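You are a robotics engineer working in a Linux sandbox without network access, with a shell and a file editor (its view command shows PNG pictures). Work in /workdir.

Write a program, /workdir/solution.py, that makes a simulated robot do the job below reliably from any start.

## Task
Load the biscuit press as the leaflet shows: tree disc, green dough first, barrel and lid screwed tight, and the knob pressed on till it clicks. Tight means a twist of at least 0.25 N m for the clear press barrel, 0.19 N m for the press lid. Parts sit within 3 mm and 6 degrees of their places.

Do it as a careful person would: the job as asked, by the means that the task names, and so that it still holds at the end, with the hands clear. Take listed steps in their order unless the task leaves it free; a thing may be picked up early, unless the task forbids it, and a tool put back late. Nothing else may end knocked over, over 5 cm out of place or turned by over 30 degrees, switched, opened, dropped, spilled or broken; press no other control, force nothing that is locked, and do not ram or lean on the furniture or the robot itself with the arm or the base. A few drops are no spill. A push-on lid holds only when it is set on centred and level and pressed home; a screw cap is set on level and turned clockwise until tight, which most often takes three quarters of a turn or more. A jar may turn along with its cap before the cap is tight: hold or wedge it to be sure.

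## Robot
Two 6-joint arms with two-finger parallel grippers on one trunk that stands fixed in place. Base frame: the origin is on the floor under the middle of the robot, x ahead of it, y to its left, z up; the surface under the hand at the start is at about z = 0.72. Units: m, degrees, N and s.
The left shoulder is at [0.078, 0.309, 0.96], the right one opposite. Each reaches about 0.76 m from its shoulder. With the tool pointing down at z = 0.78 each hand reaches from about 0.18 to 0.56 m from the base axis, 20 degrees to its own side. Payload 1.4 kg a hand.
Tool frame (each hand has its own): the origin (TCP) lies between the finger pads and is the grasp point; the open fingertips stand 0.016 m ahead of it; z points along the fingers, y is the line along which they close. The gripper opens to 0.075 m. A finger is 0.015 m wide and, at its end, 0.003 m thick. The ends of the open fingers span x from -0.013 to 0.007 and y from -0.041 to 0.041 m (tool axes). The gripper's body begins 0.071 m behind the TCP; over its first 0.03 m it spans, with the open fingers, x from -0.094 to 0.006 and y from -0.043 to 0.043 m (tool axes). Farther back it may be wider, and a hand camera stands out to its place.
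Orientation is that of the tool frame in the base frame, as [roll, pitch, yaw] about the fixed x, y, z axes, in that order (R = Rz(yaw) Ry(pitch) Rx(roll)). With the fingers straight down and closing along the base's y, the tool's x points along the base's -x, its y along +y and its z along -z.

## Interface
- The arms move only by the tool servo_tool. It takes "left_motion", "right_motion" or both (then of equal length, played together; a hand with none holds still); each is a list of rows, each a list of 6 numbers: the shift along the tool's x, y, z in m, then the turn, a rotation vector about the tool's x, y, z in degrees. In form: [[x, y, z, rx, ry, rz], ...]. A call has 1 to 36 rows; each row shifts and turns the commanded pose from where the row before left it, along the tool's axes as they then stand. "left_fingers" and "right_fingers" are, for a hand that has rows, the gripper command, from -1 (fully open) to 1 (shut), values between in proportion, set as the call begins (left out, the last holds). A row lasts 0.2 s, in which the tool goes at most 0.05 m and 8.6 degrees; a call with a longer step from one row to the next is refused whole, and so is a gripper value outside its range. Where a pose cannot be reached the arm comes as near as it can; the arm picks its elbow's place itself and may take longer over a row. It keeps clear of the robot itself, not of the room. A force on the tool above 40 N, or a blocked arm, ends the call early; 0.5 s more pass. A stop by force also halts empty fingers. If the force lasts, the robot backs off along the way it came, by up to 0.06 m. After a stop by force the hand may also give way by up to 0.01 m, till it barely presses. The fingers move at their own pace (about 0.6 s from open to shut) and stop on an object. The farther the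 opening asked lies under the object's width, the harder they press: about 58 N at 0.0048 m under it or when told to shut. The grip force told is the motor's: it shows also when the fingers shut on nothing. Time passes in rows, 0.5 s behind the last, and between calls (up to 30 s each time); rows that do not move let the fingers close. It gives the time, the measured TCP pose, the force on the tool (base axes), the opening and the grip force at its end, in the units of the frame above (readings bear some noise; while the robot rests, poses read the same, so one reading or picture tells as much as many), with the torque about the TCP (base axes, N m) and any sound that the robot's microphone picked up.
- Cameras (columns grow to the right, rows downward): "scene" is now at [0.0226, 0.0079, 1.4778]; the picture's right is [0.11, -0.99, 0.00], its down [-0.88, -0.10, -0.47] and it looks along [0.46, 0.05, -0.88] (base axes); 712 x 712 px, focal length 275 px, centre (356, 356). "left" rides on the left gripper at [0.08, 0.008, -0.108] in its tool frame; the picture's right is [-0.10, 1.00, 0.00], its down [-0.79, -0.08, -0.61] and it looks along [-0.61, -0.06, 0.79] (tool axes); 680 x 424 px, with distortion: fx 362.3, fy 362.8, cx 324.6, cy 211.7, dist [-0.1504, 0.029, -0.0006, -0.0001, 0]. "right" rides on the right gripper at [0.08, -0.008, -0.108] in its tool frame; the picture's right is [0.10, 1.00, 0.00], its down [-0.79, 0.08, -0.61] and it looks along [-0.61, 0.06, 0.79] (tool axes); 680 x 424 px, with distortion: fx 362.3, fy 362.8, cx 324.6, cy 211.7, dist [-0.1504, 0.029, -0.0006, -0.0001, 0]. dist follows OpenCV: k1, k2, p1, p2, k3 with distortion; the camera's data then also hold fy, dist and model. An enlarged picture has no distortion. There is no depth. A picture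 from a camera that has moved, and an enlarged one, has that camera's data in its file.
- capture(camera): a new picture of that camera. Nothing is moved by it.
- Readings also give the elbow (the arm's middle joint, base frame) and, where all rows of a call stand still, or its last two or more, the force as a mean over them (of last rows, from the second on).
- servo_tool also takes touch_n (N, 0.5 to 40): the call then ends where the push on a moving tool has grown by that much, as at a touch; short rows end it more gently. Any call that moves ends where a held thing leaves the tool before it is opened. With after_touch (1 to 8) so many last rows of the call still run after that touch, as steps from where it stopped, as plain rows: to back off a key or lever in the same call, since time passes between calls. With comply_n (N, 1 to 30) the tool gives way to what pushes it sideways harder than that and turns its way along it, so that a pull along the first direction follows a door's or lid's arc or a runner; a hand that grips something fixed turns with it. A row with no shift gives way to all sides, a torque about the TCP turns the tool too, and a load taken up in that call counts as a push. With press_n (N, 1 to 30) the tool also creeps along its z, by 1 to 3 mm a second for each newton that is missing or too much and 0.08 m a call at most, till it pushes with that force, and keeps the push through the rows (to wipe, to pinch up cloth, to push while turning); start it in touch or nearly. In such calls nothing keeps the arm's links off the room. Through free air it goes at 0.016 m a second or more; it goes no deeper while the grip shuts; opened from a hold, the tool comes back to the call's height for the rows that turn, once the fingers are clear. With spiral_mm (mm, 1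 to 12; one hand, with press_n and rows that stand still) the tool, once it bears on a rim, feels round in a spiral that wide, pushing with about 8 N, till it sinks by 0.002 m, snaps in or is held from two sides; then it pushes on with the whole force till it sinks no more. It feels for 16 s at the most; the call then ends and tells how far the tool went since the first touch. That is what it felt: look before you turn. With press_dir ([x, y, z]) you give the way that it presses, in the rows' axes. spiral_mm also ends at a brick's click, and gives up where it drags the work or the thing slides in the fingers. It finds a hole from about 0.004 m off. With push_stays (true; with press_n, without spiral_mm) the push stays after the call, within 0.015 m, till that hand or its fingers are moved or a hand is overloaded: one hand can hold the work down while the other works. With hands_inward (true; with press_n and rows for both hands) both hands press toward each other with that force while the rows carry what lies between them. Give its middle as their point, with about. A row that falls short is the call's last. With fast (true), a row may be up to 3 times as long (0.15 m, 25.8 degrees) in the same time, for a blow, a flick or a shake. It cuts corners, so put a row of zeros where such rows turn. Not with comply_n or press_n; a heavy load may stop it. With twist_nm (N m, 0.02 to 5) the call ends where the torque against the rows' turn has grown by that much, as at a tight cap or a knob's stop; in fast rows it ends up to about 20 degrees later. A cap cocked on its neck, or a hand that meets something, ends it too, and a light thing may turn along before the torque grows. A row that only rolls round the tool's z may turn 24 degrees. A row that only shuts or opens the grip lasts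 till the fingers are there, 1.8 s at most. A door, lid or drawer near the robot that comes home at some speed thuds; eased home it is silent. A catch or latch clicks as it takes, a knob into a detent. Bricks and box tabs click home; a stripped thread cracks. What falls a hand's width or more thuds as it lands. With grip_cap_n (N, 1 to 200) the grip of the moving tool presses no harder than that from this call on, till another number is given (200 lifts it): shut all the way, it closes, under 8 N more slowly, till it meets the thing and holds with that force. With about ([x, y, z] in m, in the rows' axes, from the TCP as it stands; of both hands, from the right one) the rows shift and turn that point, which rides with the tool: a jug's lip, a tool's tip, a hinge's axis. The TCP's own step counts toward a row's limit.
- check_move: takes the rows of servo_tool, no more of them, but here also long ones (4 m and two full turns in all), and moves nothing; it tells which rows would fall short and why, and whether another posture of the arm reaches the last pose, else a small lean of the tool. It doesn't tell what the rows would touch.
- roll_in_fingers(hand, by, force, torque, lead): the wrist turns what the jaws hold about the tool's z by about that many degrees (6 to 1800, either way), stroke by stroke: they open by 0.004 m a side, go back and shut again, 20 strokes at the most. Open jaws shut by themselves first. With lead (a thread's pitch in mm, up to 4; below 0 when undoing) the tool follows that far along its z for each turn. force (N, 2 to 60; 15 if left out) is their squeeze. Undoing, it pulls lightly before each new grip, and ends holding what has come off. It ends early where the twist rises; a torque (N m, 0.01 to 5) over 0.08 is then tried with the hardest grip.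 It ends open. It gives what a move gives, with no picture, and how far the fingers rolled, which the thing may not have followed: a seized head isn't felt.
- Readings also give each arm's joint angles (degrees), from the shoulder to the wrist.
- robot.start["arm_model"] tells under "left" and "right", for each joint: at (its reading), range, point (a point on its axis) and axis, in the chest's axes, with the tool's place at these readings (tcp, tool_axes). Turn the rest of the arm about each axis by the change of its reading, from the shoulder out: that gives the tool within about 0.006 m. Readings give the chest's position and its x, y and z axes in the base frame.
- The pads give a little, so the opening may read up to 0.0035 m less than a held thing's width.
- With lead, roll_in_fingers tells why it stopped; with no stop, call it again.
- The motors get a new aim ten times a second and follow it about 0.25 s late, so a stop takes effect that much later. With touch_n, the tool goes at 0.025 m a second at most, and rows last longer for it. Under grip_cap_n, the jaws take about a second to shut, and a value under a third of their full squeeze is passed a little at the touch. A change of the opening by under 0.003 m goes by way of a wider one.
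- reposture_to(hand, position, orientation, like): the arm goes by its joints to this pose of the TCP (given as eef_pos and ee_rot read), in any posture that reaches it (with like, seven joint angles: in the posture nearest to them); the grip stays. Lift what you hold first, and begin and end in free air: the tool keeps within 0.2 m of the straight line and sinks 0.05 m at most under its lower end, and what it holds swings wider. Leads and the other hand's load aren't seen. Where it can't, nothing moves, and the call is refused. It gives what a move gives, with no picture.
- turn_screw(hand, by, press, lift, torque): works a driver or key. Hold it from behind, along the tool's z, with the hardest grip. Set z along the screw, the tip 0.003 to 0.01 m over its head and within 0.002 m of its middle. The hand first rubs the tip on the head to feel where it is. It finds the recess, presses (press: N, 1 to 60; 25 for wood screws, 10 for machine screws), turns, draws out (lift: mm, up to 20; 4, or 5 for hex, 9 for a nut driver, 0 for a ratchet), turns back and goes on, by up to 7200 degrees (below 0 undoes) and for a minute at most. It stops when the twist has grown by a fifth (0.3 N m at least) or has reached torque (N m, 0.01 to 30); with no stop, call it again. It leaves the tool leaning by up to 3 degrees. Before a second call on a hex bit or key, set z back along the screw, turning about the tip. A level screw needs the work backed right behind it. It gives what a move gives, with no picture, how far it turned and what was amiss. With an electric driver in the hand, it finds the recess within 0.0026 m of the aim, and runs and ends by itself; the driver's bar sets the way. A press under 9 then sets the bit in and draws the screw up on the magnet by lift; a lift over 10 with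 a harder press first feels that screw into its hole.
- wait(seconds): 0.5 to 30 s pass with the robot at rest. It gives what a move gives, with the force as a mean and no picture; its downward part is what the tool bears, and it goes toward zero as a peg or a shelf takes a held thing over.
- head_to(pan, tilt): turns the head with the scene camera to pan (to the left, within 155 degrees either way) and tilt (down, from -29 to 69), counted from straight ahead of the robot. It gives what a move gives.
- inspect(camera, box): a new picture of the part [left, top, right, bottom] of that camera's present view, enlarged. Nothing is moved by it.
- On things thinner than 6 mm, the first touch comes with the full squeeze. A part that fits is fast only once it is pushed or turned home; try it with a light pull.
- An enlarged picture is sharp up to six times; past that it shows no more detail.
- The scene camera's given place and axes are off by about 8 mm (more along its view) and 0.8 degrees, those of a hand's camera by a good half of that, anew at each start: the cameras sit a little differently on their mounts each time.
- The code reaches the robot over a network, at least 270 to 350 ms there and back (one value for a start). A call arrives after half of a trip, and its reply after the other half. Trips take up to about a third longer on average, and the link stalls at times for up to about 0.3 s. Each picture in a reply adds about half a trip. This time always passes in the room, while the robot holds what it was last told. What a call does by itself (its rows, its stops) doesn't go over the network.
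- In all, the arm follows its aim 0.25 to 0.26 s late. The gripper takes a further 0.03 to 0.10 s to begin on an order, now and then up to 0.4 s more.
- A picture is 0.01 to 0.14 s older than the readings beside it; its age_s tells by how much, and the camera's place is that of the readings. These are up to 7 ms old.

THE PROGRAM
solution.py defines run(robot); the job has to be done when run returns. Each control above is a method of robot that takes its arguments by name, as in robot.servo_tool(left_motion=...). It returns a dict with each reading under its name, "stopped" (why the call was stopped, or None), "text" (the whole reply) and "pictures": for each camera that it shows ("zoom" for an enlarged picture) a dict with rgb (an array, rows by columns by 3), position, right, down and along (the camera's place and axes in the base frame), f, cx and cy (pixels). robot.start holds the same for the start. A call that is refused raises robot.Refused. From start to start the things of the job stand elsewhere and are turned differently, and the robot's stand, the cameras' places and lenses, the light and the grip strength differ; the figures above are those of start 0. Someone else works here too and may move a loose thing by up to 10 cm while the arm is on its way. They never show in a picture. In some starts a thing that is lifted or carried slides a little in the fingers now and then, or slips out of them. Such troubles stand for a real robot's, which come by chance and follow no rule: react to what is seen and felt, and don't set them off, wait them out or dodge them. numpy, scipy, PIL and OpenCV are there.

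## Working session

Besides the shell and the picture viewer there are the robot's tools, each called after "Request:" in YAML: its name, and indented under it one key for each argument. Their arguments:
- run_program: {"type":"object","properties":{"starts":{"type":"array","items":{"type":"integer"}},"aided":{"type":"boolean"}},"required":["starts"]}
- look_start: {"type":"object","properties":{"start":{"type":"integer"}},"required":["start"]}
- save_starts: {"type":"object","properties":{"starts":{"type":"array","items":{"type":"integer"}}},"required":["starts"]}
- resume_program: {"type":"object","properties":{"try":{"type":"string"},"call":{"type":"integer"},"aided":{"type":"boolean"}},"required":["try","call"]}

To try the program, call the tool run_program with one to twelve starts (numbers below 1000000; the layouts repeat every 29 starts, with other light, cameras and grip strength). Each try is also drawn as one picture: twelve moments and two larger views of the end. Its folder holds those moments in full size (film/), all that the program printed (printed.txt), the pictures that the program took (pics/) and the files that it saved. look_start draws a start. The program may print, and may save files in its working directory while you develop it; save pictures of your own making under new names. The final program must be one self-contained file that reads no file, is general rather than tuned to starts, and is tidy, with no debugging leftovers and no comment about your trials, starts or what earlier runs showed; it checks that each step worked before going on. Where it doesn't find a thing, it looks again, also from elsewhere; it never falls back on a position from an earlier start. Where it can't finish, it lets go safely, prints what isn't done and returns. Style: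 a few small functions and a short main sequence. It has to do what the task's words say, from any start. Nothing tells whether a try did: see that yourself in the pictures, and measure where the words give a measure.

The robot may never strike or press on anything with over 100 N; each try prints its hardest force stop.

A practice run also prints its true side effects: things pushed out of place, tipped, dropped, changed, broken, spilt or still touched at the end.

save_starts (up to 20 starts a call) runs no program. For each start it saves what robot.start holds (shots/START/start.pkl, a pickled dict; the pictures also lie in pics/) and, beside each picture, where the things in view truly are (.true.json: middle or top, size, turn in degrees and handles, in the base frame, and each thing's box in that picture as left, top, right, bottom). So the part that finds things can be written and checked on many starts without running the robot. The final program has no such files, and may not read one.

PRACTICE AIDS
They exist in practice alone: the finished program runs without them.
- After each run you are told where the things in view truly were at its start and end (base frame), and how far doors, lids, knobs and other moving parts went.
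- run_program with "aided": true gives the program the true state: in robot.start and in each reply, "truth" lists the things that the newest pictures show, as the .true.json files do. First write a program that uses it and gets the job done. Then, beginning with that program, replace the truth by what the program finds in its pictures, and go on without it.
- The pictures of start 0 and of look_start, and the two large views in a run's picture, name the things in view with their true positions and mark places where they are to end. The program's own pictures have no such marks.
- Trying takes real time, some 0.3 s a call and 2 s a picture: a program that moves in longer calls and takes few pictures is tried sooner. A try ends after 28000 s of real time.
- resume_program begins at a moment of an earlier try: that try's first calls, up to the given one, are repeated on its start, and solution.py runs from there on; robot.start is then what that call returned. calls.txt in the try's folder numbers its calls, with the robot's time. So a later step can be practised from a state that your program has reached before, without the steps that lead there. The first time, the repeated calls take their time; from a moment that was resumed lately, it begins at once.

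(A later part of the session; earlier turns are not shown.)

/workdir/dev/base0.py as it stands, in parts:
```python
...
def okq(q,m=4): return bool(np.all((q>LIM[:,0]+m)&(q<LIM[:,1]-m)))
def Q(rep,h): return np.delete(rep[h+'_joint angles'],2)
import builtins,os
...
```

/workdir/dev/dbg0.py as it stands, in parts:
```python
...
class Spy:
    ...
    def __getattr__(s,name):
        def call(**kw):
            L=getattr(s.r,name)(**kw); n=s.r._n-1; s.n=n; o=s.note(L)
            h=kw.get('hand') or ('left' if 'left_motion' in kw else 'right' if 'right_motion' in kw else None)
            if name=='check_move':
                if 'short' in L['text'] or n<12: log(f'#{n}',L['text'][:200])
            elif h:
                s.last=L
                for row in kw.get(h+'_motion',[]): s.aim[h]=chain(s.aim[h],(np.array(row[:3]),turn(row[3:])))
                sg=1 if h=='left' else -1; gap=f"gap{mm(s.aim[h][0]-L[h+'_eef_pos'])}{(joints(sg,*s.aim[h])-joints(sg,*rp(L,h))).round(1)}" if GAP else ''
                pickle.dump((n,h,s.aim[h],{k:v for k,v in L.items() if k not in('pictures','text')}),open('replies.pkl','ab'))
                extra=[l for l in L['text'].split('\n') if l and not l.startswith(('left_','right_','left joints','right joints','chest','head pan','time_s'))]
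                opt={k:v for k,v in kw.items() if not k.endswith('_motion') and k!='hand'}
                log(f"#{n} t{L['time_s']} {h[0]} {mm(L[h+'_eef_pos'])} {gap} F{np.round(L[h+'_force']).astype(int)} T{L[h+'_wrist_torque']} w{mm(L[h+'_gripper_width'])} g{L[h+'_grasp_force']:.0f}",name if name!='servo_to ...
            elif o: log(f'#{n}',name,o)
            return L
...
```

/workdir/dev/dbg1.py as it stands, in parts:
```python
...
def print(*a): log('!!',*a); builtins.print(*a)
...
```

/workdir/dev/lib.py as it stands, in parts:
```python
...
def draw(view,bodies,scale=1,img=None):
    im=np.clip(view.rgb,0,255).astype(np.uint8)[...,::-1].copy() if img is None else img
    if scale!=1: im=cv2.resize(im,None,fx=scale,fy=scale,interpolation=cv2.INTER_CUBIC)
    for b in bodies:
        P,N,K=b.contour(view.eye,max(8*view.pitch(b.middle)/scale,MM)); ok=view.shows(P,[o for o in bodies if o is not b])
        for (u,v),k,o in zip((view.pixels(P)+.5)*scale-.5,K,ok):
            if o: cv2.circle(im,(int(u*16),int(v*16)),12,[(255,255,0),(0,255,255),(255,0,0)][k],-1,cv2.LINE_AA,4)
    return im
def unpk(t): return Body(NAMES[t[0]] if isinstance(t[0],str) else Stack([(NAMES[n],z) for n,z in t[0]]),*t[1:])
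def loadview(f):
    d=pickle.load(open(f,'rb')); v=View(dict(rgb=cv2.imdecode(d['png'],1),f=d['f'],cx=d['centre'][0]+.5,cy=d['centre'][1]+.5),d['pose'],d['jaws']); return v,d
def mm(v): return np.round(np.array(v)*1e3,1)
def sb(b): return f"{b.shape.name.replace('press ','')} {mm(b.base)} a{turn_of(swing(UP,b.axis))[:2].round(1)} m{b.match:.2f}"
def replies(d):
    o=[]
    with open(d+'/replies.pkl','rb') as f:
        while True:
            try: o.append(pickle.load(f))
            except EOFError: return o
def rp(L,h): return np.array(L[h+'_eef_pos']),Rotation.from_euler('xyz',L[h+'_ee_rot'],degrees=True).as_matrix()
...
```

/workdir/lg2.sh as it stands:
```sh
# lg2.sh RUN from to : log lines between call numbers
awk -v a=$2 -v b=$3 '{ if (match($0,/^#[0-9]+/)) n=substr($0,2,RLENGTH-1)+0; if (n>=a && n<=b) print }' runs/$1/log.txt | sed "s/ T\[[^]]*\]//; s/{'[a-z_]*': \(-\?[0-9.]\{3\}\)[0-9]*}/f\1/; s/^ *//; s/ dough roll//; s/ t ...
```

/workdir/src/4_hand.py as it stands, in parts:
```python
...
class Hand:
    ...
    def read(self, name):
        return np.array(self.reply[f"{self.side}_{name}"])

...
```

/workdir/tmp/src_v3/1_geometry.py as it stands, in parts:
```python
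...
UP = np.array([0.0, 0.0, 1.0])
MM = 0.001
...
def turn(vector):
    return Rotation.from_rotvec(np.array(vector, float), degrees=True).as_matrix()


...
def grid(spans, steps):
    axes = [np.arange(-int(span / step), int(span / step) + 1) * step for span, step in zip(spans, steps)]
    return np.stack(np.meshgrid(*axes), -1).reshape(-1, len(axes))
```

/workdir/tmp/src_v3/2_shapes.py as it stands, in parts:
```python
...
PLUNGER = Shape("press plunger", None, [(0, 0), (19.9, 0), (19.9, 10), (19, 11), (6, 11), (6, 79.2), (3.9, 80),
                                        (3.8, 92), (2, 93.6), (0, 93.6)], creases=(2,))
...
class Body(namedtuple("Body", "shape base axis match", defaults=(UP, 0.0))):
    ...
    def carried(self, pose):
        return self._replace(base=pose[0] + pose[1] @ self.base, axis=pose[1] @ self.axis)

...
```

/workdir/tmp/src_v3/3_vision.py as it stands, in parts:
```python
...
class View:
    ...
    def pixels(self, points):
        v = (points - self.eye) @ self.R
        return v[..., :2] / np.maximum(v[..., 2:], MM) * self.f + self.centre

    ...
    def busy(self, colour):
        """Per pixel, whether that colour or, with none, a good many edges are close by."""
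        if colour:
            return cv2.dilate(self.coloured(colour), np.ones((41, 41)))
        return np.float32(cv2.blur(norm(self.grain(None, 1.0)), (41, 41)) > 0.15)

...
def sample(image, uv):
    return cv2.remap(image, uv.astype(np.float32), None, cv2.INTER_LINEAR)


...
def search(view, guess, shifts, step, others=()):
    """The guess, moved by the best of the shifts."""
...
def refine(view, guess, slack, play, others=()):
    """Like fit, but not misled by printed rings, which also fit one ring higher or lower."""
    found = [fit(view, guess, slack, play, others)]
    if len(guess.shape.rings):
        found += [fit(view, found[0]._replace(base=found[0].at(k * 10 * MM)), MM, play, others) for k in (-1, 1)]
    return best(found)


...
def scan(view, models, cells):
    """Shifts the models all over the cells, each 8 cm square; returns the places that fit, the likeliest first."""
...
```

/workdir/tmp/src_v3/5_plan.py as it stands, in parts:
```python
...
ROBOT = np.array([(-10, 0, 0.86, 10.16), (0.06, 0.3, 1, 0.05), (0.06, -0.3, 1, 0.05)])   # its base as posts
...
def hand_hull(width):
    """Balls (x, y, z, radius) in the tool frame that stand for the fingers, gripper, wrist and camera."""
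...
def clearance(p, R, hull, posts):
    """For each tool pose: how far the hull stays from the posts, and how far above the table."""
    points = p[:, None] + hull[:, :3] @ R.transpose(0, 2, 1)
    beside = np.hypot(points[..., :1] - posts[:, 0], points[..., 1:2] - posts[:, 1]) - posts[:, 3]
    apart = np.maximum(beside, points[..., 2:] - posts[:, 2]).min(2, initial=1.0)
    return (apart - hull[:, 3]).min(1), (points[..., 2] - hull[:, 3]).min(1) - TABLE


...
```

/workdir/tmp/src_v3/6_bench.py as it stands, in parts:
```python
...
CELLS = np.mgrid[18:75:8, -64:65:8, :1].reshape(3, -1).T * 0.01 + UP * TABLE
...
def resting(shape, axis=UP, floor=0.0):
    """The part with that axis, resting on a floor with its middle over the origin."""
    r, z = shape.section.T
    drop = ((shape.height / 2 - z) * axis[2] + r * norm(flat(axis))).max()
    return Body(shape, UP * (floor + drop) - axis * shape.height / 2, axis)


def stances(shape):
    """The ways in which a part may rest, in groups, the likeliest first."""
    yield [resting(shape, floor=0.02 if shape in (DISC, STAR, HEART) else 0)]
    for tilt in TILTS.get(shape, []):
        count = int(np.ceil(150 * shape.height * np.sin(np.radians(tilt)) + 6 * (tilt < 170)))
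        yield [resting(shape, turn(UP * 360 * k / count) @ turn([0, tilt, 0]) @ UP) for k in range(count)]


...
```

Request:
run_program:
  starts: [7,8,9,10,11,12,13,14]
  aided: true

```text
start 7: the program ran to its end; ended at 973 s after 620 calls; force stops 0; side effects: none; picture: runs/035_start7/film.png
truly, at the start (base frame, m): biscuit press foot middle [0.508, -0.095, 0.733], turned -117.0 degrees; tree disc middle [0.388, 0.111, 0.741], turned -110.0 degrees; green dough roll middle [0.5, -0.206, 0.737], turned 25.0 degrees; cream dough roll middle [0.613, -0.107, 0.737], turned 169.0 degrees; press plunger middle [0.5, -0.295, 0.767], turned 157.0 degrees; clear press barrel middle [0.62, -0.47, 0.769], turned -100.0 degrees; press lid middle [0.384, -0.059, 0.728], turned -173.0 degrees; plunger knob middle [0.392, -0.437, 0.733], turned -161.0 degrees; heart disc middle [0.415, 0.186, 0.741], turned -110.0 degrees; disc holder middle [0.388, 0.111, 0.73], turned -20.0 degrees; star disc middle [0.361, 0.035, 0.741], turned -110.0 degrees
truly, at the end (base frame, m): biscuit press foot middle [0.372, -0.188, 0.733], turned -173.0 degrees; tree disc middle [0.372, -0.189, 0.735], turned 174.0 degrees; green dough roll middle [0.371, -0.188, 0.754], turned 13.0 degrees; cream dough roll middle [0.372, -0.187, 0.788], turned -153.0 degrees; press plunger middle [0.42, -0.28, 0.732], turned 49.0 degrees; clear press barrel middle [0.372, -0.188, 0.786], turned 80.0 degrees; press lid middle [0.38, -0.069, 0.728], turned -173.0 degrees; plunger knob middle [0.434, -0.381, 0.733], turned -147.0 degrees; heart disc middle [0.415, 0.186, 0.741], turned -110.0 degrees
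load press plunger: the right arm was stopped
not done: load press plunger, load press lid, tighten press lid, load plunger knob

start 8: the program ran to its end; ended at 765 s after 571 calls; force stops 0; side effects: none; picture: runs/035_start8/film.png
truly, at the start (base frame, m): biscuit press foot middle [0.498, -0.196, 0.733], turned -82.0 degrees; tree disc middle [0.453, 0.2, 0.741], turned -97.0 degrees; green dough roll middle [0.338, 0.013, 0.737], turned -128.0 degrees; cream dough roll middle [0.331, -0.059, 0.737], turned -109.0 degrees; press plunger middle [0.367, -0.166, 0.767], turned -155.0 degrees; clear press barrel middle [0.519, -0.042, 0.769], turned 34.0 degrees; press lid middle [0.651, -0.319, 0.728], turned 132.0 degrees; plunger knob middle [0.4, -0.257, 0.733], turned -6.0 degrees; star disc middle [0.443, 0.121, 0.741], turned -97.0 degrees; disc holder middle [0.453, 0.2, 0.73], turned -7.0 degrees; heart disc middle [0.464, 0.279, 0.741], turned -97.0 degrees; dough board middle [0.56, 0.16, 0.724], turned 0.0 degrees
truly, at the end (base frame, m): biscuit press foot middle [0.397, -0.059, 0.733], turned 18.0 degrees; tree disc middle [0.396, -0.058, 0.735], turned 92.0 degrees; green dough roll middle [0.397, -0.06, 0.754], turned 122.0 degrees; cream dough roll middle [0.398, -0.059, 0.788], turned 147.0 degrees; press plunger middle [0.397, -0.059, 0.852], turned -166.0 degrees; clear press barrel middle [0.397, -0.059, 0.786], turned -19.0 degrees; press lid middle [0.397, -0.059, 0.834], turned -41.0 degrees; plunger knob middle [0.397, -0.059, 0.899], turned 36.0 degrees; heart disc middle [0.464, 0.279, 0.741], turned -97.0 degrees; disc holder middle [0.453, 0.2, 0.73], turned -7.0 degrees
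done

start 9: the program ran to its end; ended at 983 s after 676 calls; force stops 0; side effects: none; picture: runs/035_start9/film.png
truly, at the start (base frame, m): biscuit press foot middle [0.534, -0.188, 0.733], turned 39.0 degrees; tree disc middle [0.458, 0.356, 0.741], turned -116.0 degrees; green dough roll middle [0.563, 0.013, 0.737], turned -44.0 degrees; cream dough roll middle [0.67, 0.127, 0.737], turned -10.0 degrees; press plunger middle [0.474, -0.012, 0.767], turned -88.0 degrees; clear press barrel middle [0.586, 0.144, 0.769], turned -141.0 degrees; press lid middle [0.468, 0.154, 0.728], turned 82.0 degrees; plunger knob middle [0.492, 0.079, 0.733], turned 152.0 degrees; star disc middle [0.423, 0.284, 0.741], turned -116.0 degrees; disc holder middle [0.458, 0.356, 0.73], turned -26.0 degrees; heart disc middle [0.493, 0.428, 0.741], turned -116.0 degrees; dough board middle [0.61, 0.31, 0.724], turned 0.0 degrees
truly, at the end (base frame, m): biscuit press foot middle [0.296, -0.015, 0.733], turned -103.0 degrees; tree disc middle [0.296, -0.014, 0.735], turned -30.0 degrees; green dough roll middle [0.296, -0.015, 0.754], turned -49.0 degrees; cream dough roll middle [0.297, -0.017, 0.788], turned -113.0 degrees; press plunger middle [0.297, -0.015, 0.852], turned -102.0 degrees; clear press barrel middle [0.296, -0.015, 0.786], turned 175.0 degrees; press lid middle [0.296, -0.015, 0.834], turned 141.0 degrees; plunger knob middle [0.297, -0.015, 0.899], turned 103.0 degrees; heart disc middle [0.493, 0.428, 0.741], turned -116.0 degrees; disc holder middle [0.458, 0.356, 0.73], turned -26.0 degrees; star disc middle [0.423, 0.284, 0.741], turned -116.0 degrees; dough board middle [0.61, 0.31, 0.724], turned 0.0 degrees; icing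 pen pack middle [0.5, -0.84, 0.75], turned -95.0 degrees; sprinkle tin middle [0.41, -0.88, 0.753], turned -90.0 degrees
load green dough roll: the green dough roll is not seen in its place
load press lid: the press lid is not where it was
done

start 10: the program ran to its end; ended at 732 s after 522 calls; force stops 0; side effects: none; picture: runs/035_start10/film.png
truly, at the start (base frame, m): biscuit press foot middle [0.494, -0.274, 0.733], turned 147.0 degrees; tree disc middle [0.395, 0.206, 0.741], turned -102.0 degrees; green dough roll middle [0.611, 0.163, 0.737], turned 137.0 degrees; cream dough roll middle [0.394, -0.159, 0.737], turned -83.0 degrees; press plunger middle [0.335, -0.429, 0.767], turned 162.0 degrees; clear press barrel middle [0.256, -0.338, 0.769], turned 59.0 degrees; press lid middle [0.457, -0.059, 0.728], turned -58.0 degrees; plunger knob middle [0.334, -0.03, 0.733], turned -99.0 degrees; star disc middle [0.379, 0.128, 0.741], turned -102.0 degrees; disc holder middle [0.395, 0.206, 0.73], turned -12.0 degrees; dough board middle [0.51, 0.16, 0.724], turned 0.0 degrees; heart disc middle [0.411, 0.284, 0.741], turned -102.0 degrees
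truly, at the end (base frame, m): biscuit press foot middle [0.369, 0.05, 0.733], turned 133.0 degrees; tree disc middle [0.37, 0.049, 0.735], turned 144.0 degrees; green dough roll middle [0.369, 0.05, 0.754], turned 46.0 degrees; cream dough roll middle [0.367, 0.05, 0.788], turned -112.0 degrees; press plunger middle [0.369, 0.05, 0.852], turned 178.0 degrees; clear press barrel middle [0.369, 0.05, 0.786], turned -102.0 degrees; press lid middle [0.369, 0.05, 0.834], turned 83.0 degrees; plunger knob middle [0.369, 0.05, 0.899], turned -82.0 degrees; heart disc middle [0.408, 0.285, 0.741], turned -101.0 degrees; disc holder middle [0.393, 0.206, 0.73], turned -11.0 degrees; star disc middle [0.377, 0.128, 0.741], turned -101.0 degrees
done

start 11: the program ran to its end; ended at 756 s after 551 calls; force stops 0; side effects: none; picture: runs/035_start11/film.png
truly, at the start (base frame, m): biscuit press foot middle [0.348, -0.154, 0.733], turned 93.0 degrees; tree disc middle [0.365, 0.176, 0.741], turned -66.0 degrees; green dough roll middle [0.623, 0.073, 0.737], turned -51.0 degrees; cream dough roll middle [0.576, 0.271, 0.745], turned 20.0 degrees; press plunger middle [0.631, -0.175, 0.767], turned 131.0 degrees; clear press barrel middle [0.444, -0.155, 0.769], turned -86.0 degrees; press lid middle [0.524, -0.136, 0.728], turned 69.0 degrees; plunger knob middle [0.42, 0.013, 0.733], turned 119.0 degrees; star disc middle [0.398, 0.104, 0.741], turned -66.0 degrees; disc holder middle [0.365, 0.176, 0.73], turned 24.0 degrees; heart disc middle [0.332, 0.249, 0.741], turned -66.0 degrees; dough board middle [0.569, 0.243, 0.724], turned 8.0 degrees
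truly, at the end (base frame, m): biscuit press foot middle [0.304, -0.021, 0.733], turned 19.0 degrees; tree disc middle [0.304, -0.02, 0.735], turned -160.0 degrees; green dough roll middle [0.305, -0.02, 0.754], turned -169.0 degrees; cream dough roll middle [0.305, -0.022, 0.788], turned -94.0 degrees; press plunger middle [0.304, -0.021, 0.852], turned 147.0 degrees; clear press barrel middle [0.304, -0.021, 0.786], turned 20.0 degrees; press lid middle [0.304, -0.021, 0.834], turned -108.0 degrees; plunger knob middle [0.304, -0.021, 0.899], turned 71.0 degrees; heart disc middle [0.332, 0.249, 0.741], turned -66.0 degrees; disc holder middle [0.365, 0.176, 0.73], turned 24.0 degrees; dough board middle [0.569, 0.243, 0.724], turned 8.0 degrees
done

start 12: the program ran to its end; ended at 811 s after 572 calls; force stops 0; side effects: none; picture: runs/035_start12/film.png
truly, at the start (base frame, m): biscuit press foot middle [0.519, -0.124, 0.733], turned -9.0 degrees; tree disc middle [0.417, 0.333, 0.741], turned -84.0 degrees; green dough roll middle [0.617, 0.285, 0.745], turned -98.0 degrees; cream dough roll middle [0.218, 0.162, 0.737], turned -164.0 degrees; press plunger middle [0.317, 0.193, 0.767], turned 40.0 degrees; clear press barrel middle [0.467, -0.246, 0.769], turned 32.0 degrees; press lid middle [0.523, 0.035, 0.728], turned 111.0 degrees; plunger knob middle [0.369, 0.104, 0.733], turned 15.0 degrees; star disc middle [0.425, 0.253, 0.741], turned -84.0 degrees; disc holder middle [0.417, 0.333, 0.73], turned 6.0 degrees; heart disc middle [0.409, 0.412, 0.741], turned -84.0 degrees; dough board middle [0.602, 0.285, 0.724], turned -21.0 degrees
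truly, at the end (base frame, m): biscuit press foot middle [0.36, -0.056, 0.733], turned -32.0 degrees; tree disc middle [0.36, -0.057, 0.735], turned 98.0 degrees; green dough roll middle [0.36, -0.056, 0.754], turned -156.0 degrees; cream dough roll middle [0.218, 0.162, 0.737], turned -164.0 degrees; press plunger middle [0.317, 0.193, 0.767], turned 40.0 degrees; clear press barrel middle [0.36, -0.056, 0.786], turned -169.0 degrees; press lid middle [0.523, 0.035, 0.728], turned 111.0 degrees; plunger knob middle [0.369, 0.104, 0.733], turned 15.0 degrees; heart disc middle [0.409, 0.412, 0.741], turned -84.0 degrees; disc holder middle [0.417, 0.333, 0.73], turned 6.0 degrees; star disc middle [0.425, 0.253, 0.741], turned -84.0 degrees; icing pen pack middle [0.4, -0.84, 0.75], turned -95.0 degrees; sprinkle tin middle [0.31, -0.88, 0.753], turned -90.0 degrees; dough board middle [0.602, 0.285, 0.724], turned -21.0 degrees; ginger star pack middle [0.495, -0.845, 0.753], turned -86.0 degrees
load cream dough roll: the fingers missed the cream dough roll
load cream dough roll: the fingers missed the cream dough roll
load cream dough roll: a pose is out of reach
load cream dough roll: the fingers missed the cream dough roll
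load cream dough roll: the fingers missed the cream dough roll
load cream dough roll: the fingers missed the cream dough roll
load cream dough roll: the fingers missed the cream dough roll
load cream dough roll: the fingers missed the cream dough roll
load cream dough roll: the fingers missed the cream dough roll
load cream dough roll: the fingers missed the cream dough roll
not done: load cream dough roll, load press plunger, load press lid, tighten press lid, load plunger knob

start 13: the program ran to its end; ended at 734 s after 555 calls; force stops 0; side effects: none; picture: runs/035_start13/film.png
truly, at the start (base frame, m): biscuit press foot middle [0.408, -0.017, 0.733], turned -158.0 degrees; tree disc middle [0.335, 0.218, 0.741], turned -64.0 degrees; green dough roll middle [0.593, 0.203, 0.742], turned 1.0 degrees; cream dough roll middle [0.54, -0.038, 0.737], turned -111.0 degrees; press plunger middle [0.527, -0.168, 0.767], turned -73.0 degrees; clear press barrel middle [0.642, -0.268, 0.769], turned 179.0 degrees; press lid middle [0.238, -0.016, 0.728], turned -43.0 degrees; plunger knob middle [0.426, -0.108, 0.733], turned -98.0 degrees; star disc middle [0.369, 0.146, 0.741], turned -64.0 degrees; disc holder middle [0.335, 0.218, 0.73], turned 26.0 degrees; heart disc middle [0.3, 0.29, 0.741], turned -64.0 degrees; dough board middle [0.552, 0.163, 0.724], turned 29.0 degrees; leaflet middle [0.756, 0.016, 0.853], turned -93.0 degrees
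truly, at the end (base frame, m): biscuit press foot middle [0.356, 0.041, 0.733], turned 79.0 degrees; tree disc middle [0.357, 0.041, 0.735], turned 173.0 degrees; green dough roll middle [0.356, 0.043, 0.754], turned -136.0 degrees; cream dough roll middle [0.357, 0.04, 0.788], turned -164.0 degrees; press plunger middle [0.355, 0.041, 0.852], turned -127.0 degrees; clear press barrel middle [0.356, 0.041, 0.786], turned -71.0 degrees; press lid middle [0.356, 0.041, 0.834], turned 81.0 degrees; plunger knob middle [0.355, 0.041, 0.899], turned -69.0 degrees; heart disc middle [0.3, 0.29, 0.741], turned -64.0 degrees; disc holder middle [0.335, 0.218, 0.73], turned 26.0 degrees; star disc middle [0.369, 0.146, 0.741], turned -64.0 degrees
done

start 14: the program ran to its end; ended at 811 s after 586 calls; force stops 0; side effects: none; picture: runs/035_start14/film.png
truly, at the start (base frame, m): biscuit press foot middle [0.541, 0.042, 0.733], turned 163.0 degrees; tree disc middle [0.4, 0.22, 0.741], turned -58.0 degrees; green dough roll middle [0.712, 0.281, 0.737], turned 55.0 degrees; cream dough roll middle [0.645, -0.044, 0.737], turned 102.0 degrees; press plunger middle [0.535, -0.381, 0.767], turned 96.0 degrees; clear press barrel middle [0.652, -0.173, 0.769], turned 163.0 degrees; press lid middle [0.406, -0.178, 0.728], turned 29.0 degrees; plunger knob middle [0.557, -0.173, 0.733], turned 152.0 degrees; star disc middle [0.443, 0.152, 0.741], turned -58.0 degrees; disc holder middle [0.4, 0.22, 0.73], turned 32.0 degrees; heart disc middle [0.358, 0.288, 0.741], turned -58.0 degrees; dough board middle [0.61, 0.21, 0.724], turned 0.0 degrees
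truly, at the end (base frame, m): biscuit press foot middle [0.361, 0.012, 0.733], turned 12.0 degrees; tree disc middle [0.362, 0.013, 0.735], turned 158.0 degrees; green dough roll middle [0.361, 0.011, 0.754], turned -69.0 degrees; cream dough roll middle [0.363, 0.013, 0.788], turned 96.0 degrees; press plunger middle [0.362, 0.013, 0.852], turned 113.0 degrees; clear press barrel middle [0.361, 0.012, 0.786], turned -68.0 degrees; press lid middle [0.361, 0.012, 0.834], turned -168.0 degrees; plunger knob middle [0.361, 0.013, 0.899], turned -147.0 degrees; heart disc middle [0.358, 0.288, 0.741], turned -58.0 degrees; disc holder middle [0.4, 0.22, 0.73], turned 32.0 degrees; star disc middle [0.443, 0.152, 0.741], turned -58.0 degrees
load press lid: the press lid is not seen where it should be
done
```

```bash
cd /workdir && python3 dev/sm.py 035 1300
```

```text
035_start7 | foo r15down | tre r20 x3 z13.3(1.4,0.1,t0.4,m0.98) | bar r35down | bar r15 x3 z20.8 | T z20.6 z20.9 z19.4 z17.9 z16.4 [51 61] z16.4 | gre r10 x3 z16. | cre r35 x3 z50. | plu r15 <343:stopped in row 9 (right hand): the held thing left the tool; the commanded po> 
   !!@343 the right arm was stopped plunger72!![-46.3 -37.8 1.2] | kno r15down plunger67!![-45.8 -35.9 2.2] | kno r15down plunger68!![354.1 322.8 34.8] | lid l25down plunger75!![359.7 317.9 34.8] | lid l25down plunger74!![359.4 317.7 34.8] | lid l25down plunger76!![359.1 317.7 34.8] | lid l25down plunger75!![359.8 317.8 34.8] | lid l25down plunger76!![359.1 317.6 34.8] | lid l25down plunger70!![359.5 317.6 34.8] | lid l25down 
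   !!@620 load plunger, load lid, tighten lid, load knob real 1144 cpu 201
035_start8 | foo r25down | tre l20 x2 z14. | bar r15 x3 z21.1 | T z20.7 z20.9 z19.4 z18. z16.4 [46] z16.4 [46 60] z16.3 | gre r0 x4 z16. | cre r0 x3 z50. | plu r15 x6 z84.5(1.3,1.5,t1.7,m0.7) | lid r30 x11 z109.4 | T z110.1 z109.7 z108.2 z106.8 z105.4 [46 45] z105.1 | kno r15 x5 z165.7 
   !!@571 !! done real 981 cpu 79
035_start9 | foo r15down | tre l15 x2 z12.9(1.2,-1.4,t0.4,m0.98) | bar l25down | bar l15 x4 z20.9 | T z20.6 z20.8 z19.3 z18. z16.4 [39] z16.2 <242:short: row 4, 5, 6 (row 4: the arm would meet the robot's body; short by 0.> <243:short by 0.003 m and 1.0 degrees) |foot [279, -22, 734] y-40.0 t1 |tree [27> [39] z16.1 [39] z16.3 [39 47] z16.4 | gre r35 x3 
   !!@350 the green is not seen in its place z16.(0.,0.,t0.0,m0.44) | cre l40 x3 z50. | plu r15 x4 z84.5 | lid 
   !!@483 the lid is not where it was | lid l15 x7 z109.5 | T z109.8 z109.9 z108.2 z106.6 z105.3 [47 51] z105.2 | kno l15 x4 z165.4 
   !!@676 !! done real 1182 cpu 106
035_start10 | foo r15down | tre l15 x4 z13.5 | bar r15 x4 z21.3 | T z20.7 z20.9 z19.4 z18. z16.5 [42 47] z16.3 | gre l25 x3 z16. | cre r15 x3 z50. | plu r15 <318:short: row 3 (row 3: joint 4 at its end (1 is at the shoulder); short by 0.> <319:short by 0.015 m and 0.0 degrees)> x3 z84.5 | lid r15 x7 z109.6 | T z110. z109.7 z108.1 z106.6 z105.1 [48 51] z105. | kno r40 x5 z165.6 
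   !!@522 !! done real 954 cpu 74
035_start11 | foo r25down | tre l15 x4 z12.9 | bar r15 x5 z21.2 | T z20.9 z21.1 z19.7 z18.2 z16.6 [43 55] z16.6 | gre l40 x3 z16. | cre l15 x3 z50. | plu r30 x5 z83.3 | lid r15 x8 z110. | T z109.9 z109.9 z108.5 z106.9 z105.6 [49 47] z105.6 | kno l15 x4 z165.6 
   !!@551 !! done real 1006 cpu 93
035_start12 | foo r15down | tre l15 x2 z13.(1.6,-0.7,t0.1,m0.96) | bar r15 x3 z20.8 | T z20.5 z20.8 z19.3 z17.8 z16.3 [53 46] z16.2 | gre l30 x3 z16. | cre <256:short: row 6 (row 6: the arm would meet the robot's body; short by 0.01 m a> <257:short by 0.007 m and 0.0 degrees)> <259:short: row 2, 3, 4, 5, 6 (row 2: the arm would meet the robot's body; short> <260:short by 0.006 m and 0.0 degrees)> <261:short: row 3, 4, 5, 6 (row 3: the arm would meet the robot's body; short by> <262:short by 0.007 m and 0.0 degrees)> <263:short: row 3, 4, 5, 6 (row 3: the arm would meet the robot's body; short by> <264:short by 0.007 m and 0.0 degrees)> <265:short: row 3, 4, 5 (row 3: the arm would meet the robot's body; short by 0.> <266:short by 0.008 m and 0.0 degrees)> <267:short: row 3, 4, 5 (row 3: the arm would meet the robot's body; short by 0.> <268:short by 0.007 m and 0.0 degrees)> <269:short: row 3, 4, 5 (row 3: the arm would meet the robot's body; short by 0.> <270:short by 0.008 m and 1.0 degrees)> 
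   !!@271 the fingers missed the cream | cre <290:short: row 4 (row 4: the arm would meet the robot's body; short by 0.013 m > <291:short by 0.014 m and 0.0 degrees)> <293:short: row 3, 4, 5, 6, 7 (row 3: the arm would meet the robot's body; short> <294:short by 0.007 m and 0.0 degrees)> <295:short: 
035_start13 | foo r15down | tre l15 x2 z13. | bar r35down | bar r15 x6 z21.1 | T z20.5 z20.8 z19.3 z17.8 z16.3 [39 59] z16.3 | gre l45 x3 z16. | cre r25 x3 z50.(0.,0.,t0.0,m0.44) | plu r15 x7 z84.6 | lid l15 x7 z109.6 | T z109.8 z109.4 z107.9 z106.4 z105. [49 49] z104.9 | kno r15 x4 z165.3 
   !!@555 !! done real 956 cpu 86
035_start14 | foo l25down | tre l15 x2 z13.1 | bar r40down | bar r15 x7 z21. | T z20.7 z20.9 z19.4 z18.1 z16.5 [51 40] z16.4 | gre l45 x3 z16. | cre r45 x3 z50. | plu r20 x5 z84. | lid 
   !!@380 the lid is not seen where it should be | lid r15 x8 z109.4 | T z110. z109.4 z108.2 z106.5 z105.1 [41 48] z105. | kno r20 x3 z165.4 
   !!@586 !! done real 988 cpu 77
```

```bash
cd /workdir && sh lg2.sh 035_start7 330 420 190 | grep -v "^#" | head -70; sh lg2.sh 035_start7 341 344 330
```

```text
see@333 plunger [515.1 -295.7 717.] a[-0.2 0.2] m0.87 d [-0.3 1. -1.6]
drift [17.3 15.6 -1.4] -> [17.2 16.8 -3.] offs [0. -0. -0. -3.6 0.7 3.8]
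GRIP r 15 s58
see@336 plunger [515.6 -294.5 717.7] a[-0. -0.] m0.90 d [0.2 1. 0.6]
== put_in 
!! load press plunger: the right arm was stopped
survey@360 lid95 knob77 star98 heart100 foot66 plunger72!![-46.3 -37.8 1.2]
GRIP l 0 s-inf
GRIP l 65 s-inf
GRIP r 65 s-inf
GRIP l 65 s-inf
GRIP r 15 s59
== fetch plunger knob
see@363 plunger knob [406.5 -437.5 717.7] a[-0.4 0.1] m0.97 d [1.3 0.4 0.6]
drift [17.2 16.8 -3.] -> [18.6 17.4 -2.3] offs [0. -0. -0. -3.5 0.6 3.9]
GRIP r 15 s59
see@366 plunger knob [406.3 -437.3 717.4] a[-0.3 0.1] m0.99 d [-0.3 -0.1 -0.3]
== set_down 
see@376 plunger knob [460.7 -383.4 743.] a[-0.1 -0.3] m0.99 d [0.9 -0.2 0.4]
survey@396 lid94 star100 heart100 foot67 plunger67!![-45.8 -35.9 2.2] knob82
GRIP l 0 s-inf
GRIP l 65 s-inf
GRIP r 65 s-inf
GRIP l 65 s-inf
GRIP r 15 s59
== fetch plunger knob
see@400 plunger knob [459.7 -383.7 717.4] a[-0.3 -0.] m0.98 d [-0.7 0.1 -0.3]
drift [18.6 17.4 -2.3] -> [17.9 17.7 -2.6] offs [0. -0. -0. -3.5 0.6 3.9]
GRIP r 15 s59
see@404 plunger knob [459.6 -383.9 717.4] a[-0.2 0.] m0.98 d [-0.1 -0.5 0.1]
== set_down 
see@412 plunger knob [447.7 -381.2 742.] a[0. -0.2] m1.00 d [-0.3 -0. -0.1]
survey@427 lid94 star100 heart100 foot69 plunger68!![354.1 322.8 34.8] knob78
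GRIP l 0 s-inf
GRIP l 65 s-inf
GRIP r 65 s-inf
GRIP l 25 s55
GRIP r 15 s52
== fetch press lid
#341 r [497.6 -294.1 780.7] F[1 0 0] w10.6 g60 f1.0 |plunger [500, -294, 767] y157.0 t0
== put_in 
#343 r [473.6 -293.3 873.6] F[0 0 0] w0.0 g46 stopped in row 9 (right hand): the held thing left the tool; the commanded pose is now the measured one |plunger [420, -280, 732] y49.0 t100
!! load press plunger: the right arm was stopped
#344 r [473.8 -293.5 873.5] F[-2 0 1] w15.1 g0 f0.6 
```

View /workdir/runs/035_start7/film.png

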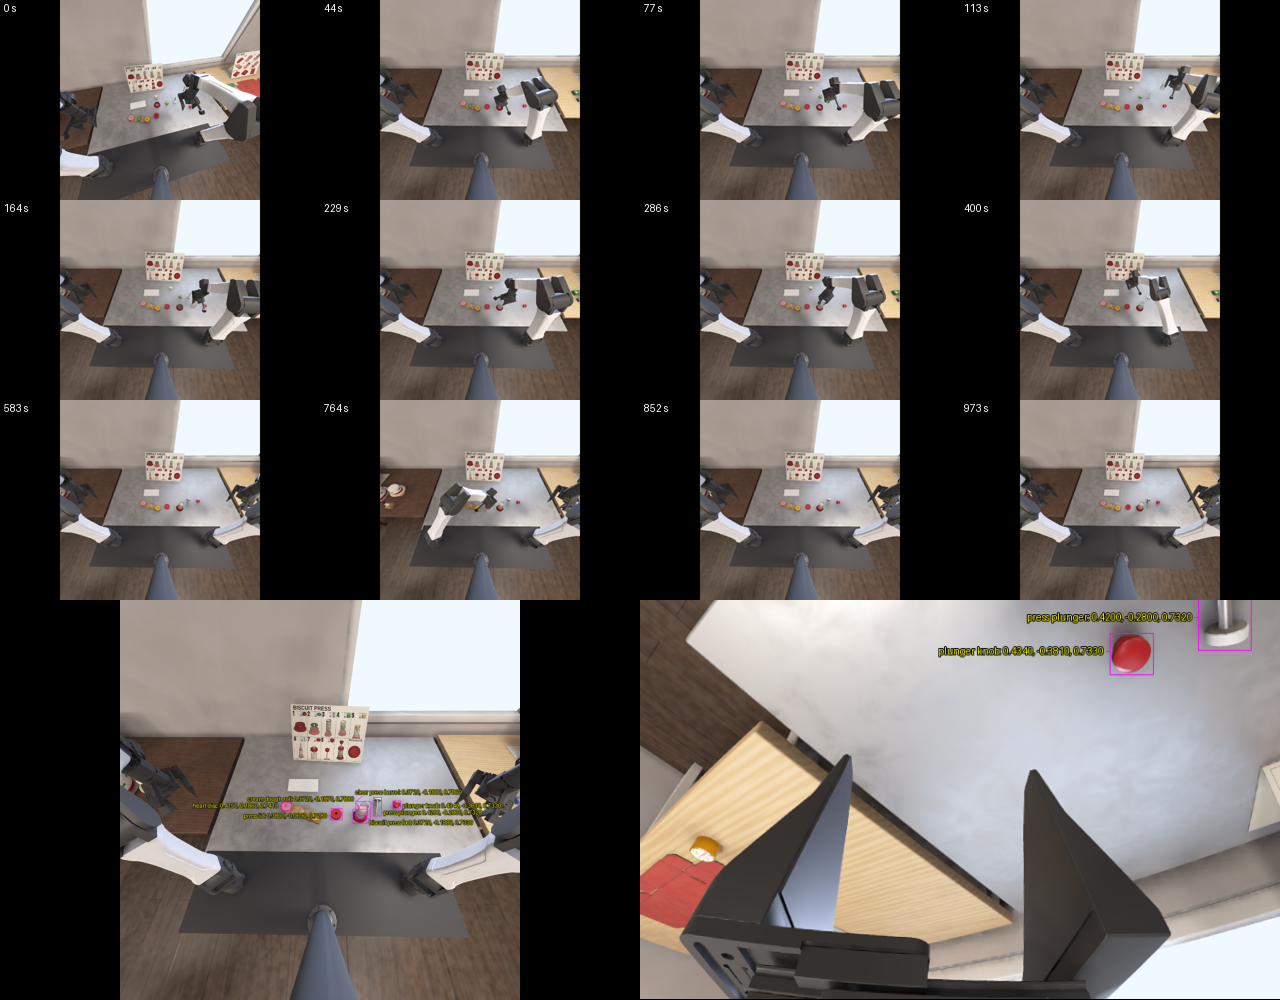

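```bash
cd /workdir && cat dev/sv2.py; python3 - <<'E'
exec(open('/workdir/dev/lib.py').read())
ims=[]
for n in (360,427):
    v,r=loadview(f'runs/035_start7/v{n}.pkl'); bs=[unpk(x['found']) for x in r['rec']]
    for b in bs: print(n,sb(b))
    ims.append(draw(v,bs)[:480])
cv2.imwrite('tmp/m.png',np.vstack(ims))
E
```

```text
exec(open('/workdir/dev/lib.py').read())
d=glob.glob('/workdir/runs/'+sys.argv[1])[0]; ims=[]
for n in sys.argv[2:]:
    if not n.isdigit(): d=glob.glob('/workdir/runs/'+n)[0]; continue
    v,r=loadview(f'{d}/v{int(n):03}.pkl'); last={}
    for x in r['rec']: last[str(x['found'][0])]=unpk(x['found'])
    B=list(last.values())[-2:]
    im=draw(v,B,2); u=int(np.clip(v.pixels(B[-1].middle)[0]*2,400,im.shape[1]-400)); im=im[:,u-400:u+400].copy()
    cv2.putText(im,n,(5,20),0,.7,(0,0,255),2); ims.append(im)
cv2.imwrite('/workdir/tmp/m.png',np.hstack(ims))
360 lid [382.5 -72.  720. ] a[0. 0.] m0.95
360 plunger knob [ 387.9 -454.6  720. ] a[0. 0.] m0.77
360 star disc [360.8  23.1 740. ] a[0. 0.] m0.98
360 heart disc [415.4 173.9 740. ] a[0. 0.] m1.00
360 foot [ 369.7 -202.   720. ] a[0. 0.] m0.66
360 plunger [ 327.5 -316.9  740.2] a[ 1.9 98.6] m0.72
427 lid [382.5 -72.  720. ] a[0. 0.] m0.94
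427 star disc [360.8  23.1 740. ] a[0. 0.] m1.00
427 heart disc [415.5 173.9 740. ] a[0. 0.] m1.00
427 foot [ 369.8 -202.   720. ] a[0. 0.] m0.69
427 plunger [774.1  42.8 720. ] a[0. 0.] m0.68
427 plunger knob [ 430.7 -398.9  720. ] a[0. 0.] m0.78
```

View /workdir/tmp/m.png

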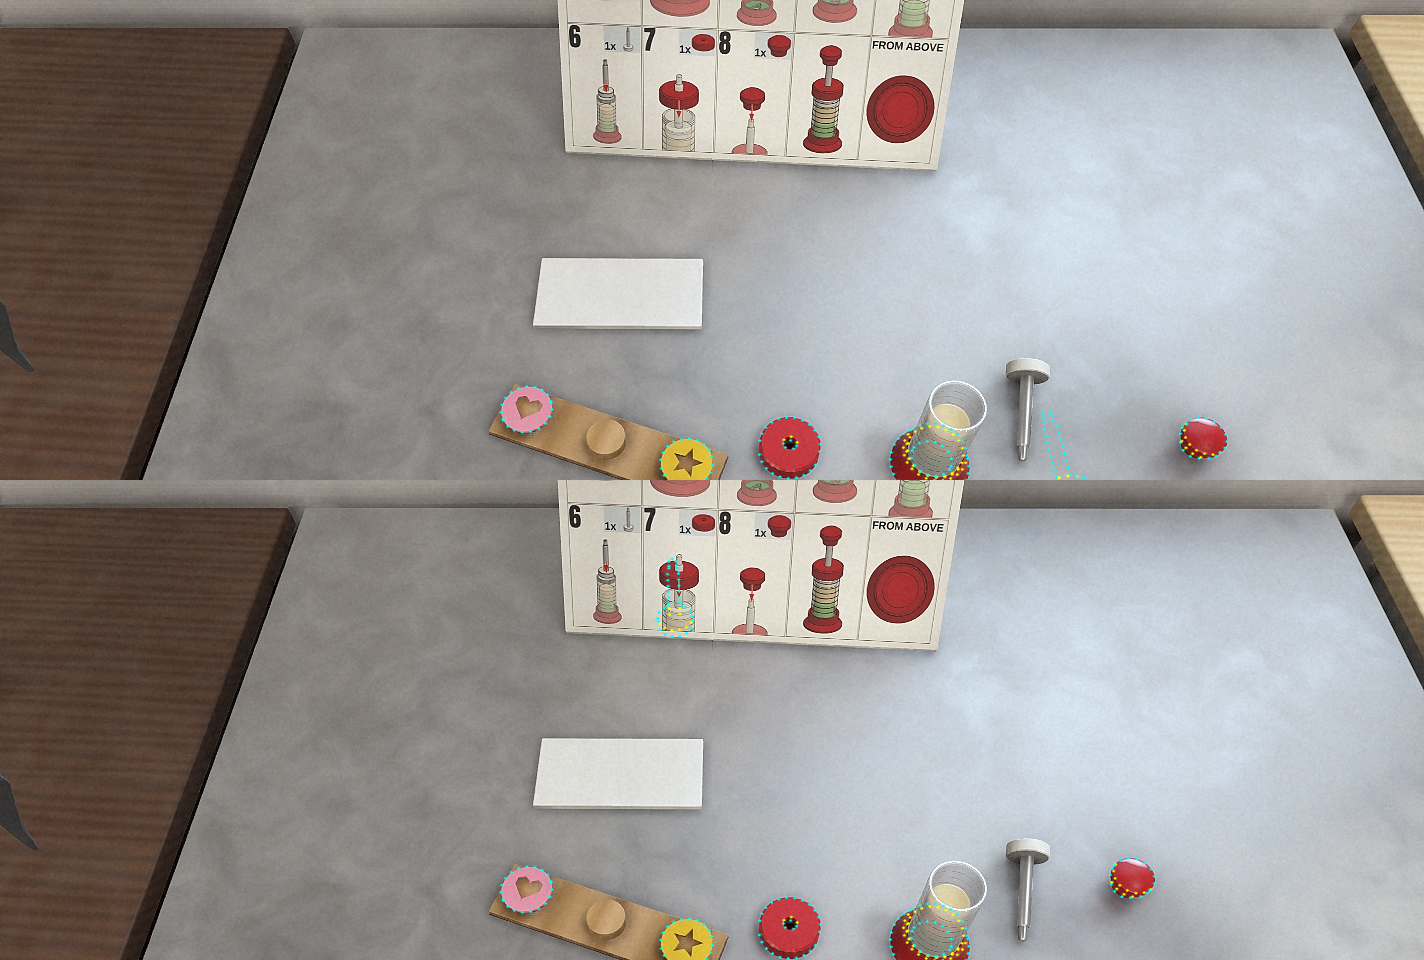

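```bash
cd /workdir && cat > dev/t14.py <<'E'
exec(open('/workdir/dev/lib.py').read())
v,r=loadview(f'runs/035_start7/v360.pkl')
for models in stances(PLUNGER):
    t=time.time(); bs=scan(v,models,CELLS); print(len(models),round(time.time()-t,1))
    for b in bs[:6]: print('  ',sb(b))
tr=resting(PLUNGER,turn(UP*150)@turn([0,100,0])@UP).carried((np.array([.42,-.294,.72]),np.eye(3)))
for y in range(140,175,5):
    g=resting(PLUNGER,turn(UP*y)@turn([0,100,0])@UP).carried((np.array([.42,-.294,.72]),np.eye(3)))
    b=search(v,g,grid([.02,.02,0],[.002,.002,1]),.0015); c=refine(v,b,2*MM,(.015,25)); print(y,sb(b),sb(c),sample(v.busy(None),v.pixels(b.middle)[None,None]))
E
python3 dev/t14.py
```

```text
1 0.9
   plunger [784.2  39.4 715.5] a[1.1 0.6] m0.63
   plunger [ 760.9 -103.6  722.1] a[-0.9 -0.3] m0.56
   plunger [ 751.  -238.5  721.7] a[-0.5 -0.1] m0.51
   plunger [387.3 100.6 730.6] a[0.8 0.6] m0.52
   plunger [ 759.8 -170.   718.3] a[ 1.7 -0.3] m0.48
   plunger [ 382.  -276.9  721.9] a[-0.3  0.3] m0.47
20 15.1
   plunger [ 391.9 -458.2  724.7] a[79.  56.5] m0.58
   plunger [ 464.7 -305.7  737.3] a[-23.7 -97. ] m0.52
   plunger [ 736.  -234.8  741.5] a[28.8 99.4] m0.54
   plunger [ 378.1 -446.3  744.5] a[33.7 95.9] m0.50
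   plunger [321.8 -16.1 740.5] a[-96.2  32.5] m0.51
   plunger [249.5 565.8 742. ] a[-96.1  29.7] m0.48
140 plunger [ 465.3 -309.6  741.3] a[-64.3 -76.6] m0.16 plunger [ 465.  -308.   744.7] a[-63.  -78.6] m0.45 [[1.]]
145 plunger [ 455.8 -318.4  741.3] a[-57.4 -81.9] m0.22 plunger [ 458.  -319.8  736.7] a[-57.2 -83. ] m0.42 [[1.]]
150 plunger [ 455.9 -319.   741.3] a[-50.  -86.6] m0.27 plunger [ 456.9 -316.9  744.3] a[-49.9 -94.8] m0.38 [[1.]]
155 plunger [ 463.8 -305.5  741.3] a[-42.3 -90.6] m0.32 plunger [ 466.2 -307.2  738. ] a[-41.6 -92.9] m0.45 [[1.]]
160 plunger [ 461.3 -305.8  741.3] a[-34.2 -94. ] m0.45 plunger [ 463.9 -305.2  739.2] a[-27.3 -97.7] m0.54 [[1.]]
165 plunger [ 460.5 -303.9  741.3] a[-25.9 -96.6] m0.59 plunger [ 465.8 -307.   734.4] a[ -23.5 -100.6] m0.55 [[1.]]
170 plunger [ 461.4 -304.   741.3] a[-17.4 -98.5] m0.66 plunger [ 466.  -306.9  733.8] a[-17.2 -97.9] m0.62 [[1.]]
```

```bash
cd /workdir && cat > dev/t14.py <<'E'
exec(open('/workdir/dev/lib.py').read())
v,r=loadview(f'runs/035_start7/v360.pkl')
ims=[]
for y in (162,172,180):
    g=resting(PLUNGER,turn(UP*y)@turn([0,100,0])@UP).carried((np.array([.42,-.294,.72]),np.eye(3)))
    b=search(v,g,grid([.02,.02,0],[.002,.002,1]),.0015); c=refine(v,b,2*MM,(.015,25)); print(y,sb(b),sb(c))
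    ims.append(np.vstack([draw(v,[x],3)[345*3:475*3,980*3:1070*3] for x in (b,c)]))
ims.append(np.vstack([draw(v,[],3)[345*3:475*3,980*3:1070*3]]*2))
cv2.imwrite('tmp/m.png',np.hstack(ims))
E
python3 dev/t14.py; grep -ho "plunger[0-9][0-9]*" runs/03[45]*/log.txt | sort | uniq -c | awk '{printf "%s:%s ",$2,$1}'
```

```text
162 plunger [ 461.8 -306.2  741.3] a[-30.9 -95.1] m0.49 plunger [ 464.7 -305.7  737.3] a[-23.7 -97. ] m0.52
172 plunger [ 461.6 -302.4  741.3] a[-13.9 -99. ] m0.61 plunger [ 466.  -306.9  733.8] a[-17.1 -97.9] m0.62
180 plunger [ 460.1 -302.   741.3] a[   0. -100.] m0.39 plunger [ 459.6 -302.2  744.3] a[ -6.7 -98.3] m0.46
plunger67:1 plunger68:1 plunger70:1 plunger72:1 plunger74:1 plunger75:2 plunger76:5 plunger77:6 plunger78:6 plunger80:2 plunger81:2 plunger82:2 plunger83:5 plunger84:2 plunger85:1 plunger86:3 plunger87:14 plunger88:6 plunger89:13 plunger90:13 plunger91:12 plunger92:15 plunger93:7 plunger94:3 plunger95:5 
```

View /workdir/tmp/m.png

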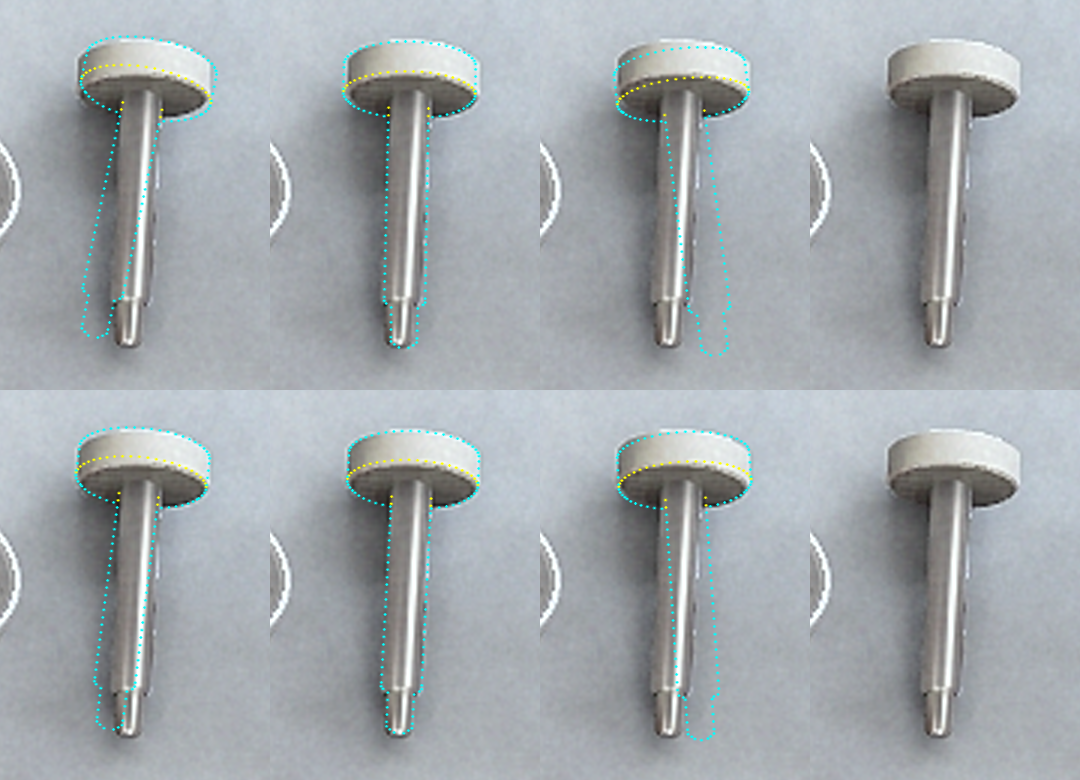

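```bash
cd /workdir && grep -E "GRIP" runs/035_start12/log.txt | tail -8 | tr '\n' ' '; python3 - <<'E'
exec(open('/workdir/dev/lib.py').read())
for d,ns in (('035_start12',(257,260,270,291,294)),('035_start9',(243,))):
  for n,h,aim,L in replies('runs/'+d):
    if n in ns:
        p,R=rp(L,h); H=hand_hull(L[h+'_gripper_width']); P=p+H[:,:3]@R.T; i=np.argmin(P[:,0]-H[:,3])
        print(n,h,mm(p),'z',R[:,2].round(2),'x',R[:,0].round(2),L[h+'_joint angles'],'rear',mm(P[i]),mm(H[i]),'clr',mm(clearance(p[None],R[None],H,ROBOT)[0]))
E
grep -c "robot's body" runs/0*/log.txt | grep -v ":0"; grep -m1 "#256" runs/035_start12/log.txt
```

```text
   GRIP r 40 s46    GRIP r 40 s46    GRIP r 40 s46    GRIP r 40 s46    GRIP r 40 s46    GRIP r 35 s46    GRIP r 40 s46    GRIP r 40 s46 257 right [213.9 174.9 800.1] z [-0.49  0.29 -0.82] x [ 0.76 -0.32 -0.56] [65.4, 55.9, 0.0, 64.5, 55.6, 55.7, -89.0] rear [162.7 142.3 907.7] [-89.  45. -73.  10.] clr [12.7]
260 right [214.6 175.5 799.3] z [-0.49  0.29 -0.82] x [ 0.76 -0.32 -0.56] [65.4, 55.9, 0.0, 64.7, 55.2, 55.7, -88.9] rear [163.2 142.7 906.8] [-89.  45. -73.  10.] clr [13.3]
270 right [219.9 183.2 795. ] z [-0.47  0.32 -0.82] x [ 0.77 -0.3  -0.56] [65.3, 55.9, 0.0, 66.0, 51.4, 55.9, -89.4] rear [166.2 145.5 899.7] [-89.  45. -73.  10.] clr [14.1]
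291 right [215.1 170.5 804.8] z [-0.48  0.41 -0.77] x [ 0.65 -0.43 -0.63] [63.8, 49.7, 0.0, 76.7, 42.2, 52.1, -77.2] rear [166.3 142.3 914.8] [-89.  45. -73.  10.] clr [11.2]
294 right [215.  169.8 800.7] z [-0.48  0.41 -0.78] x [ 0.65 -0.44 -0.63] [63.9, 50.0, 0.0, 77.0, 41.5, 52.3, -76.8] rear [165.8 142.6 910.8] [-89.  45. -73.  10.] clr [10.8]
243 right [273.   -7.7 829.1] z [-0.01  0.06 -1.  ] x [ 0.73 -0.68 -0.05] [59.6, 26.7, 0.0, 106.7, 43.8, 87.7, -77.5] rear [177.8  15.1 904.6] [-89.  45. -73.  10.] clr [28.5]
runs/025_start11/log.txt:1
runs/026_start11/log.txt:2
runs/027_start11/log.txt:1
runs/027_start14/log.txt:1
runs/035_start12/log.txt:127
runs/035_start9/log.txt:2
#256 right hand would fall short: row 6 (row 6: the arm would meet the robot's body; short by 0.01 m and 0.0 degrees; no clear posture reaches the last pose from here; it does with the tool turned by [6.0,
```

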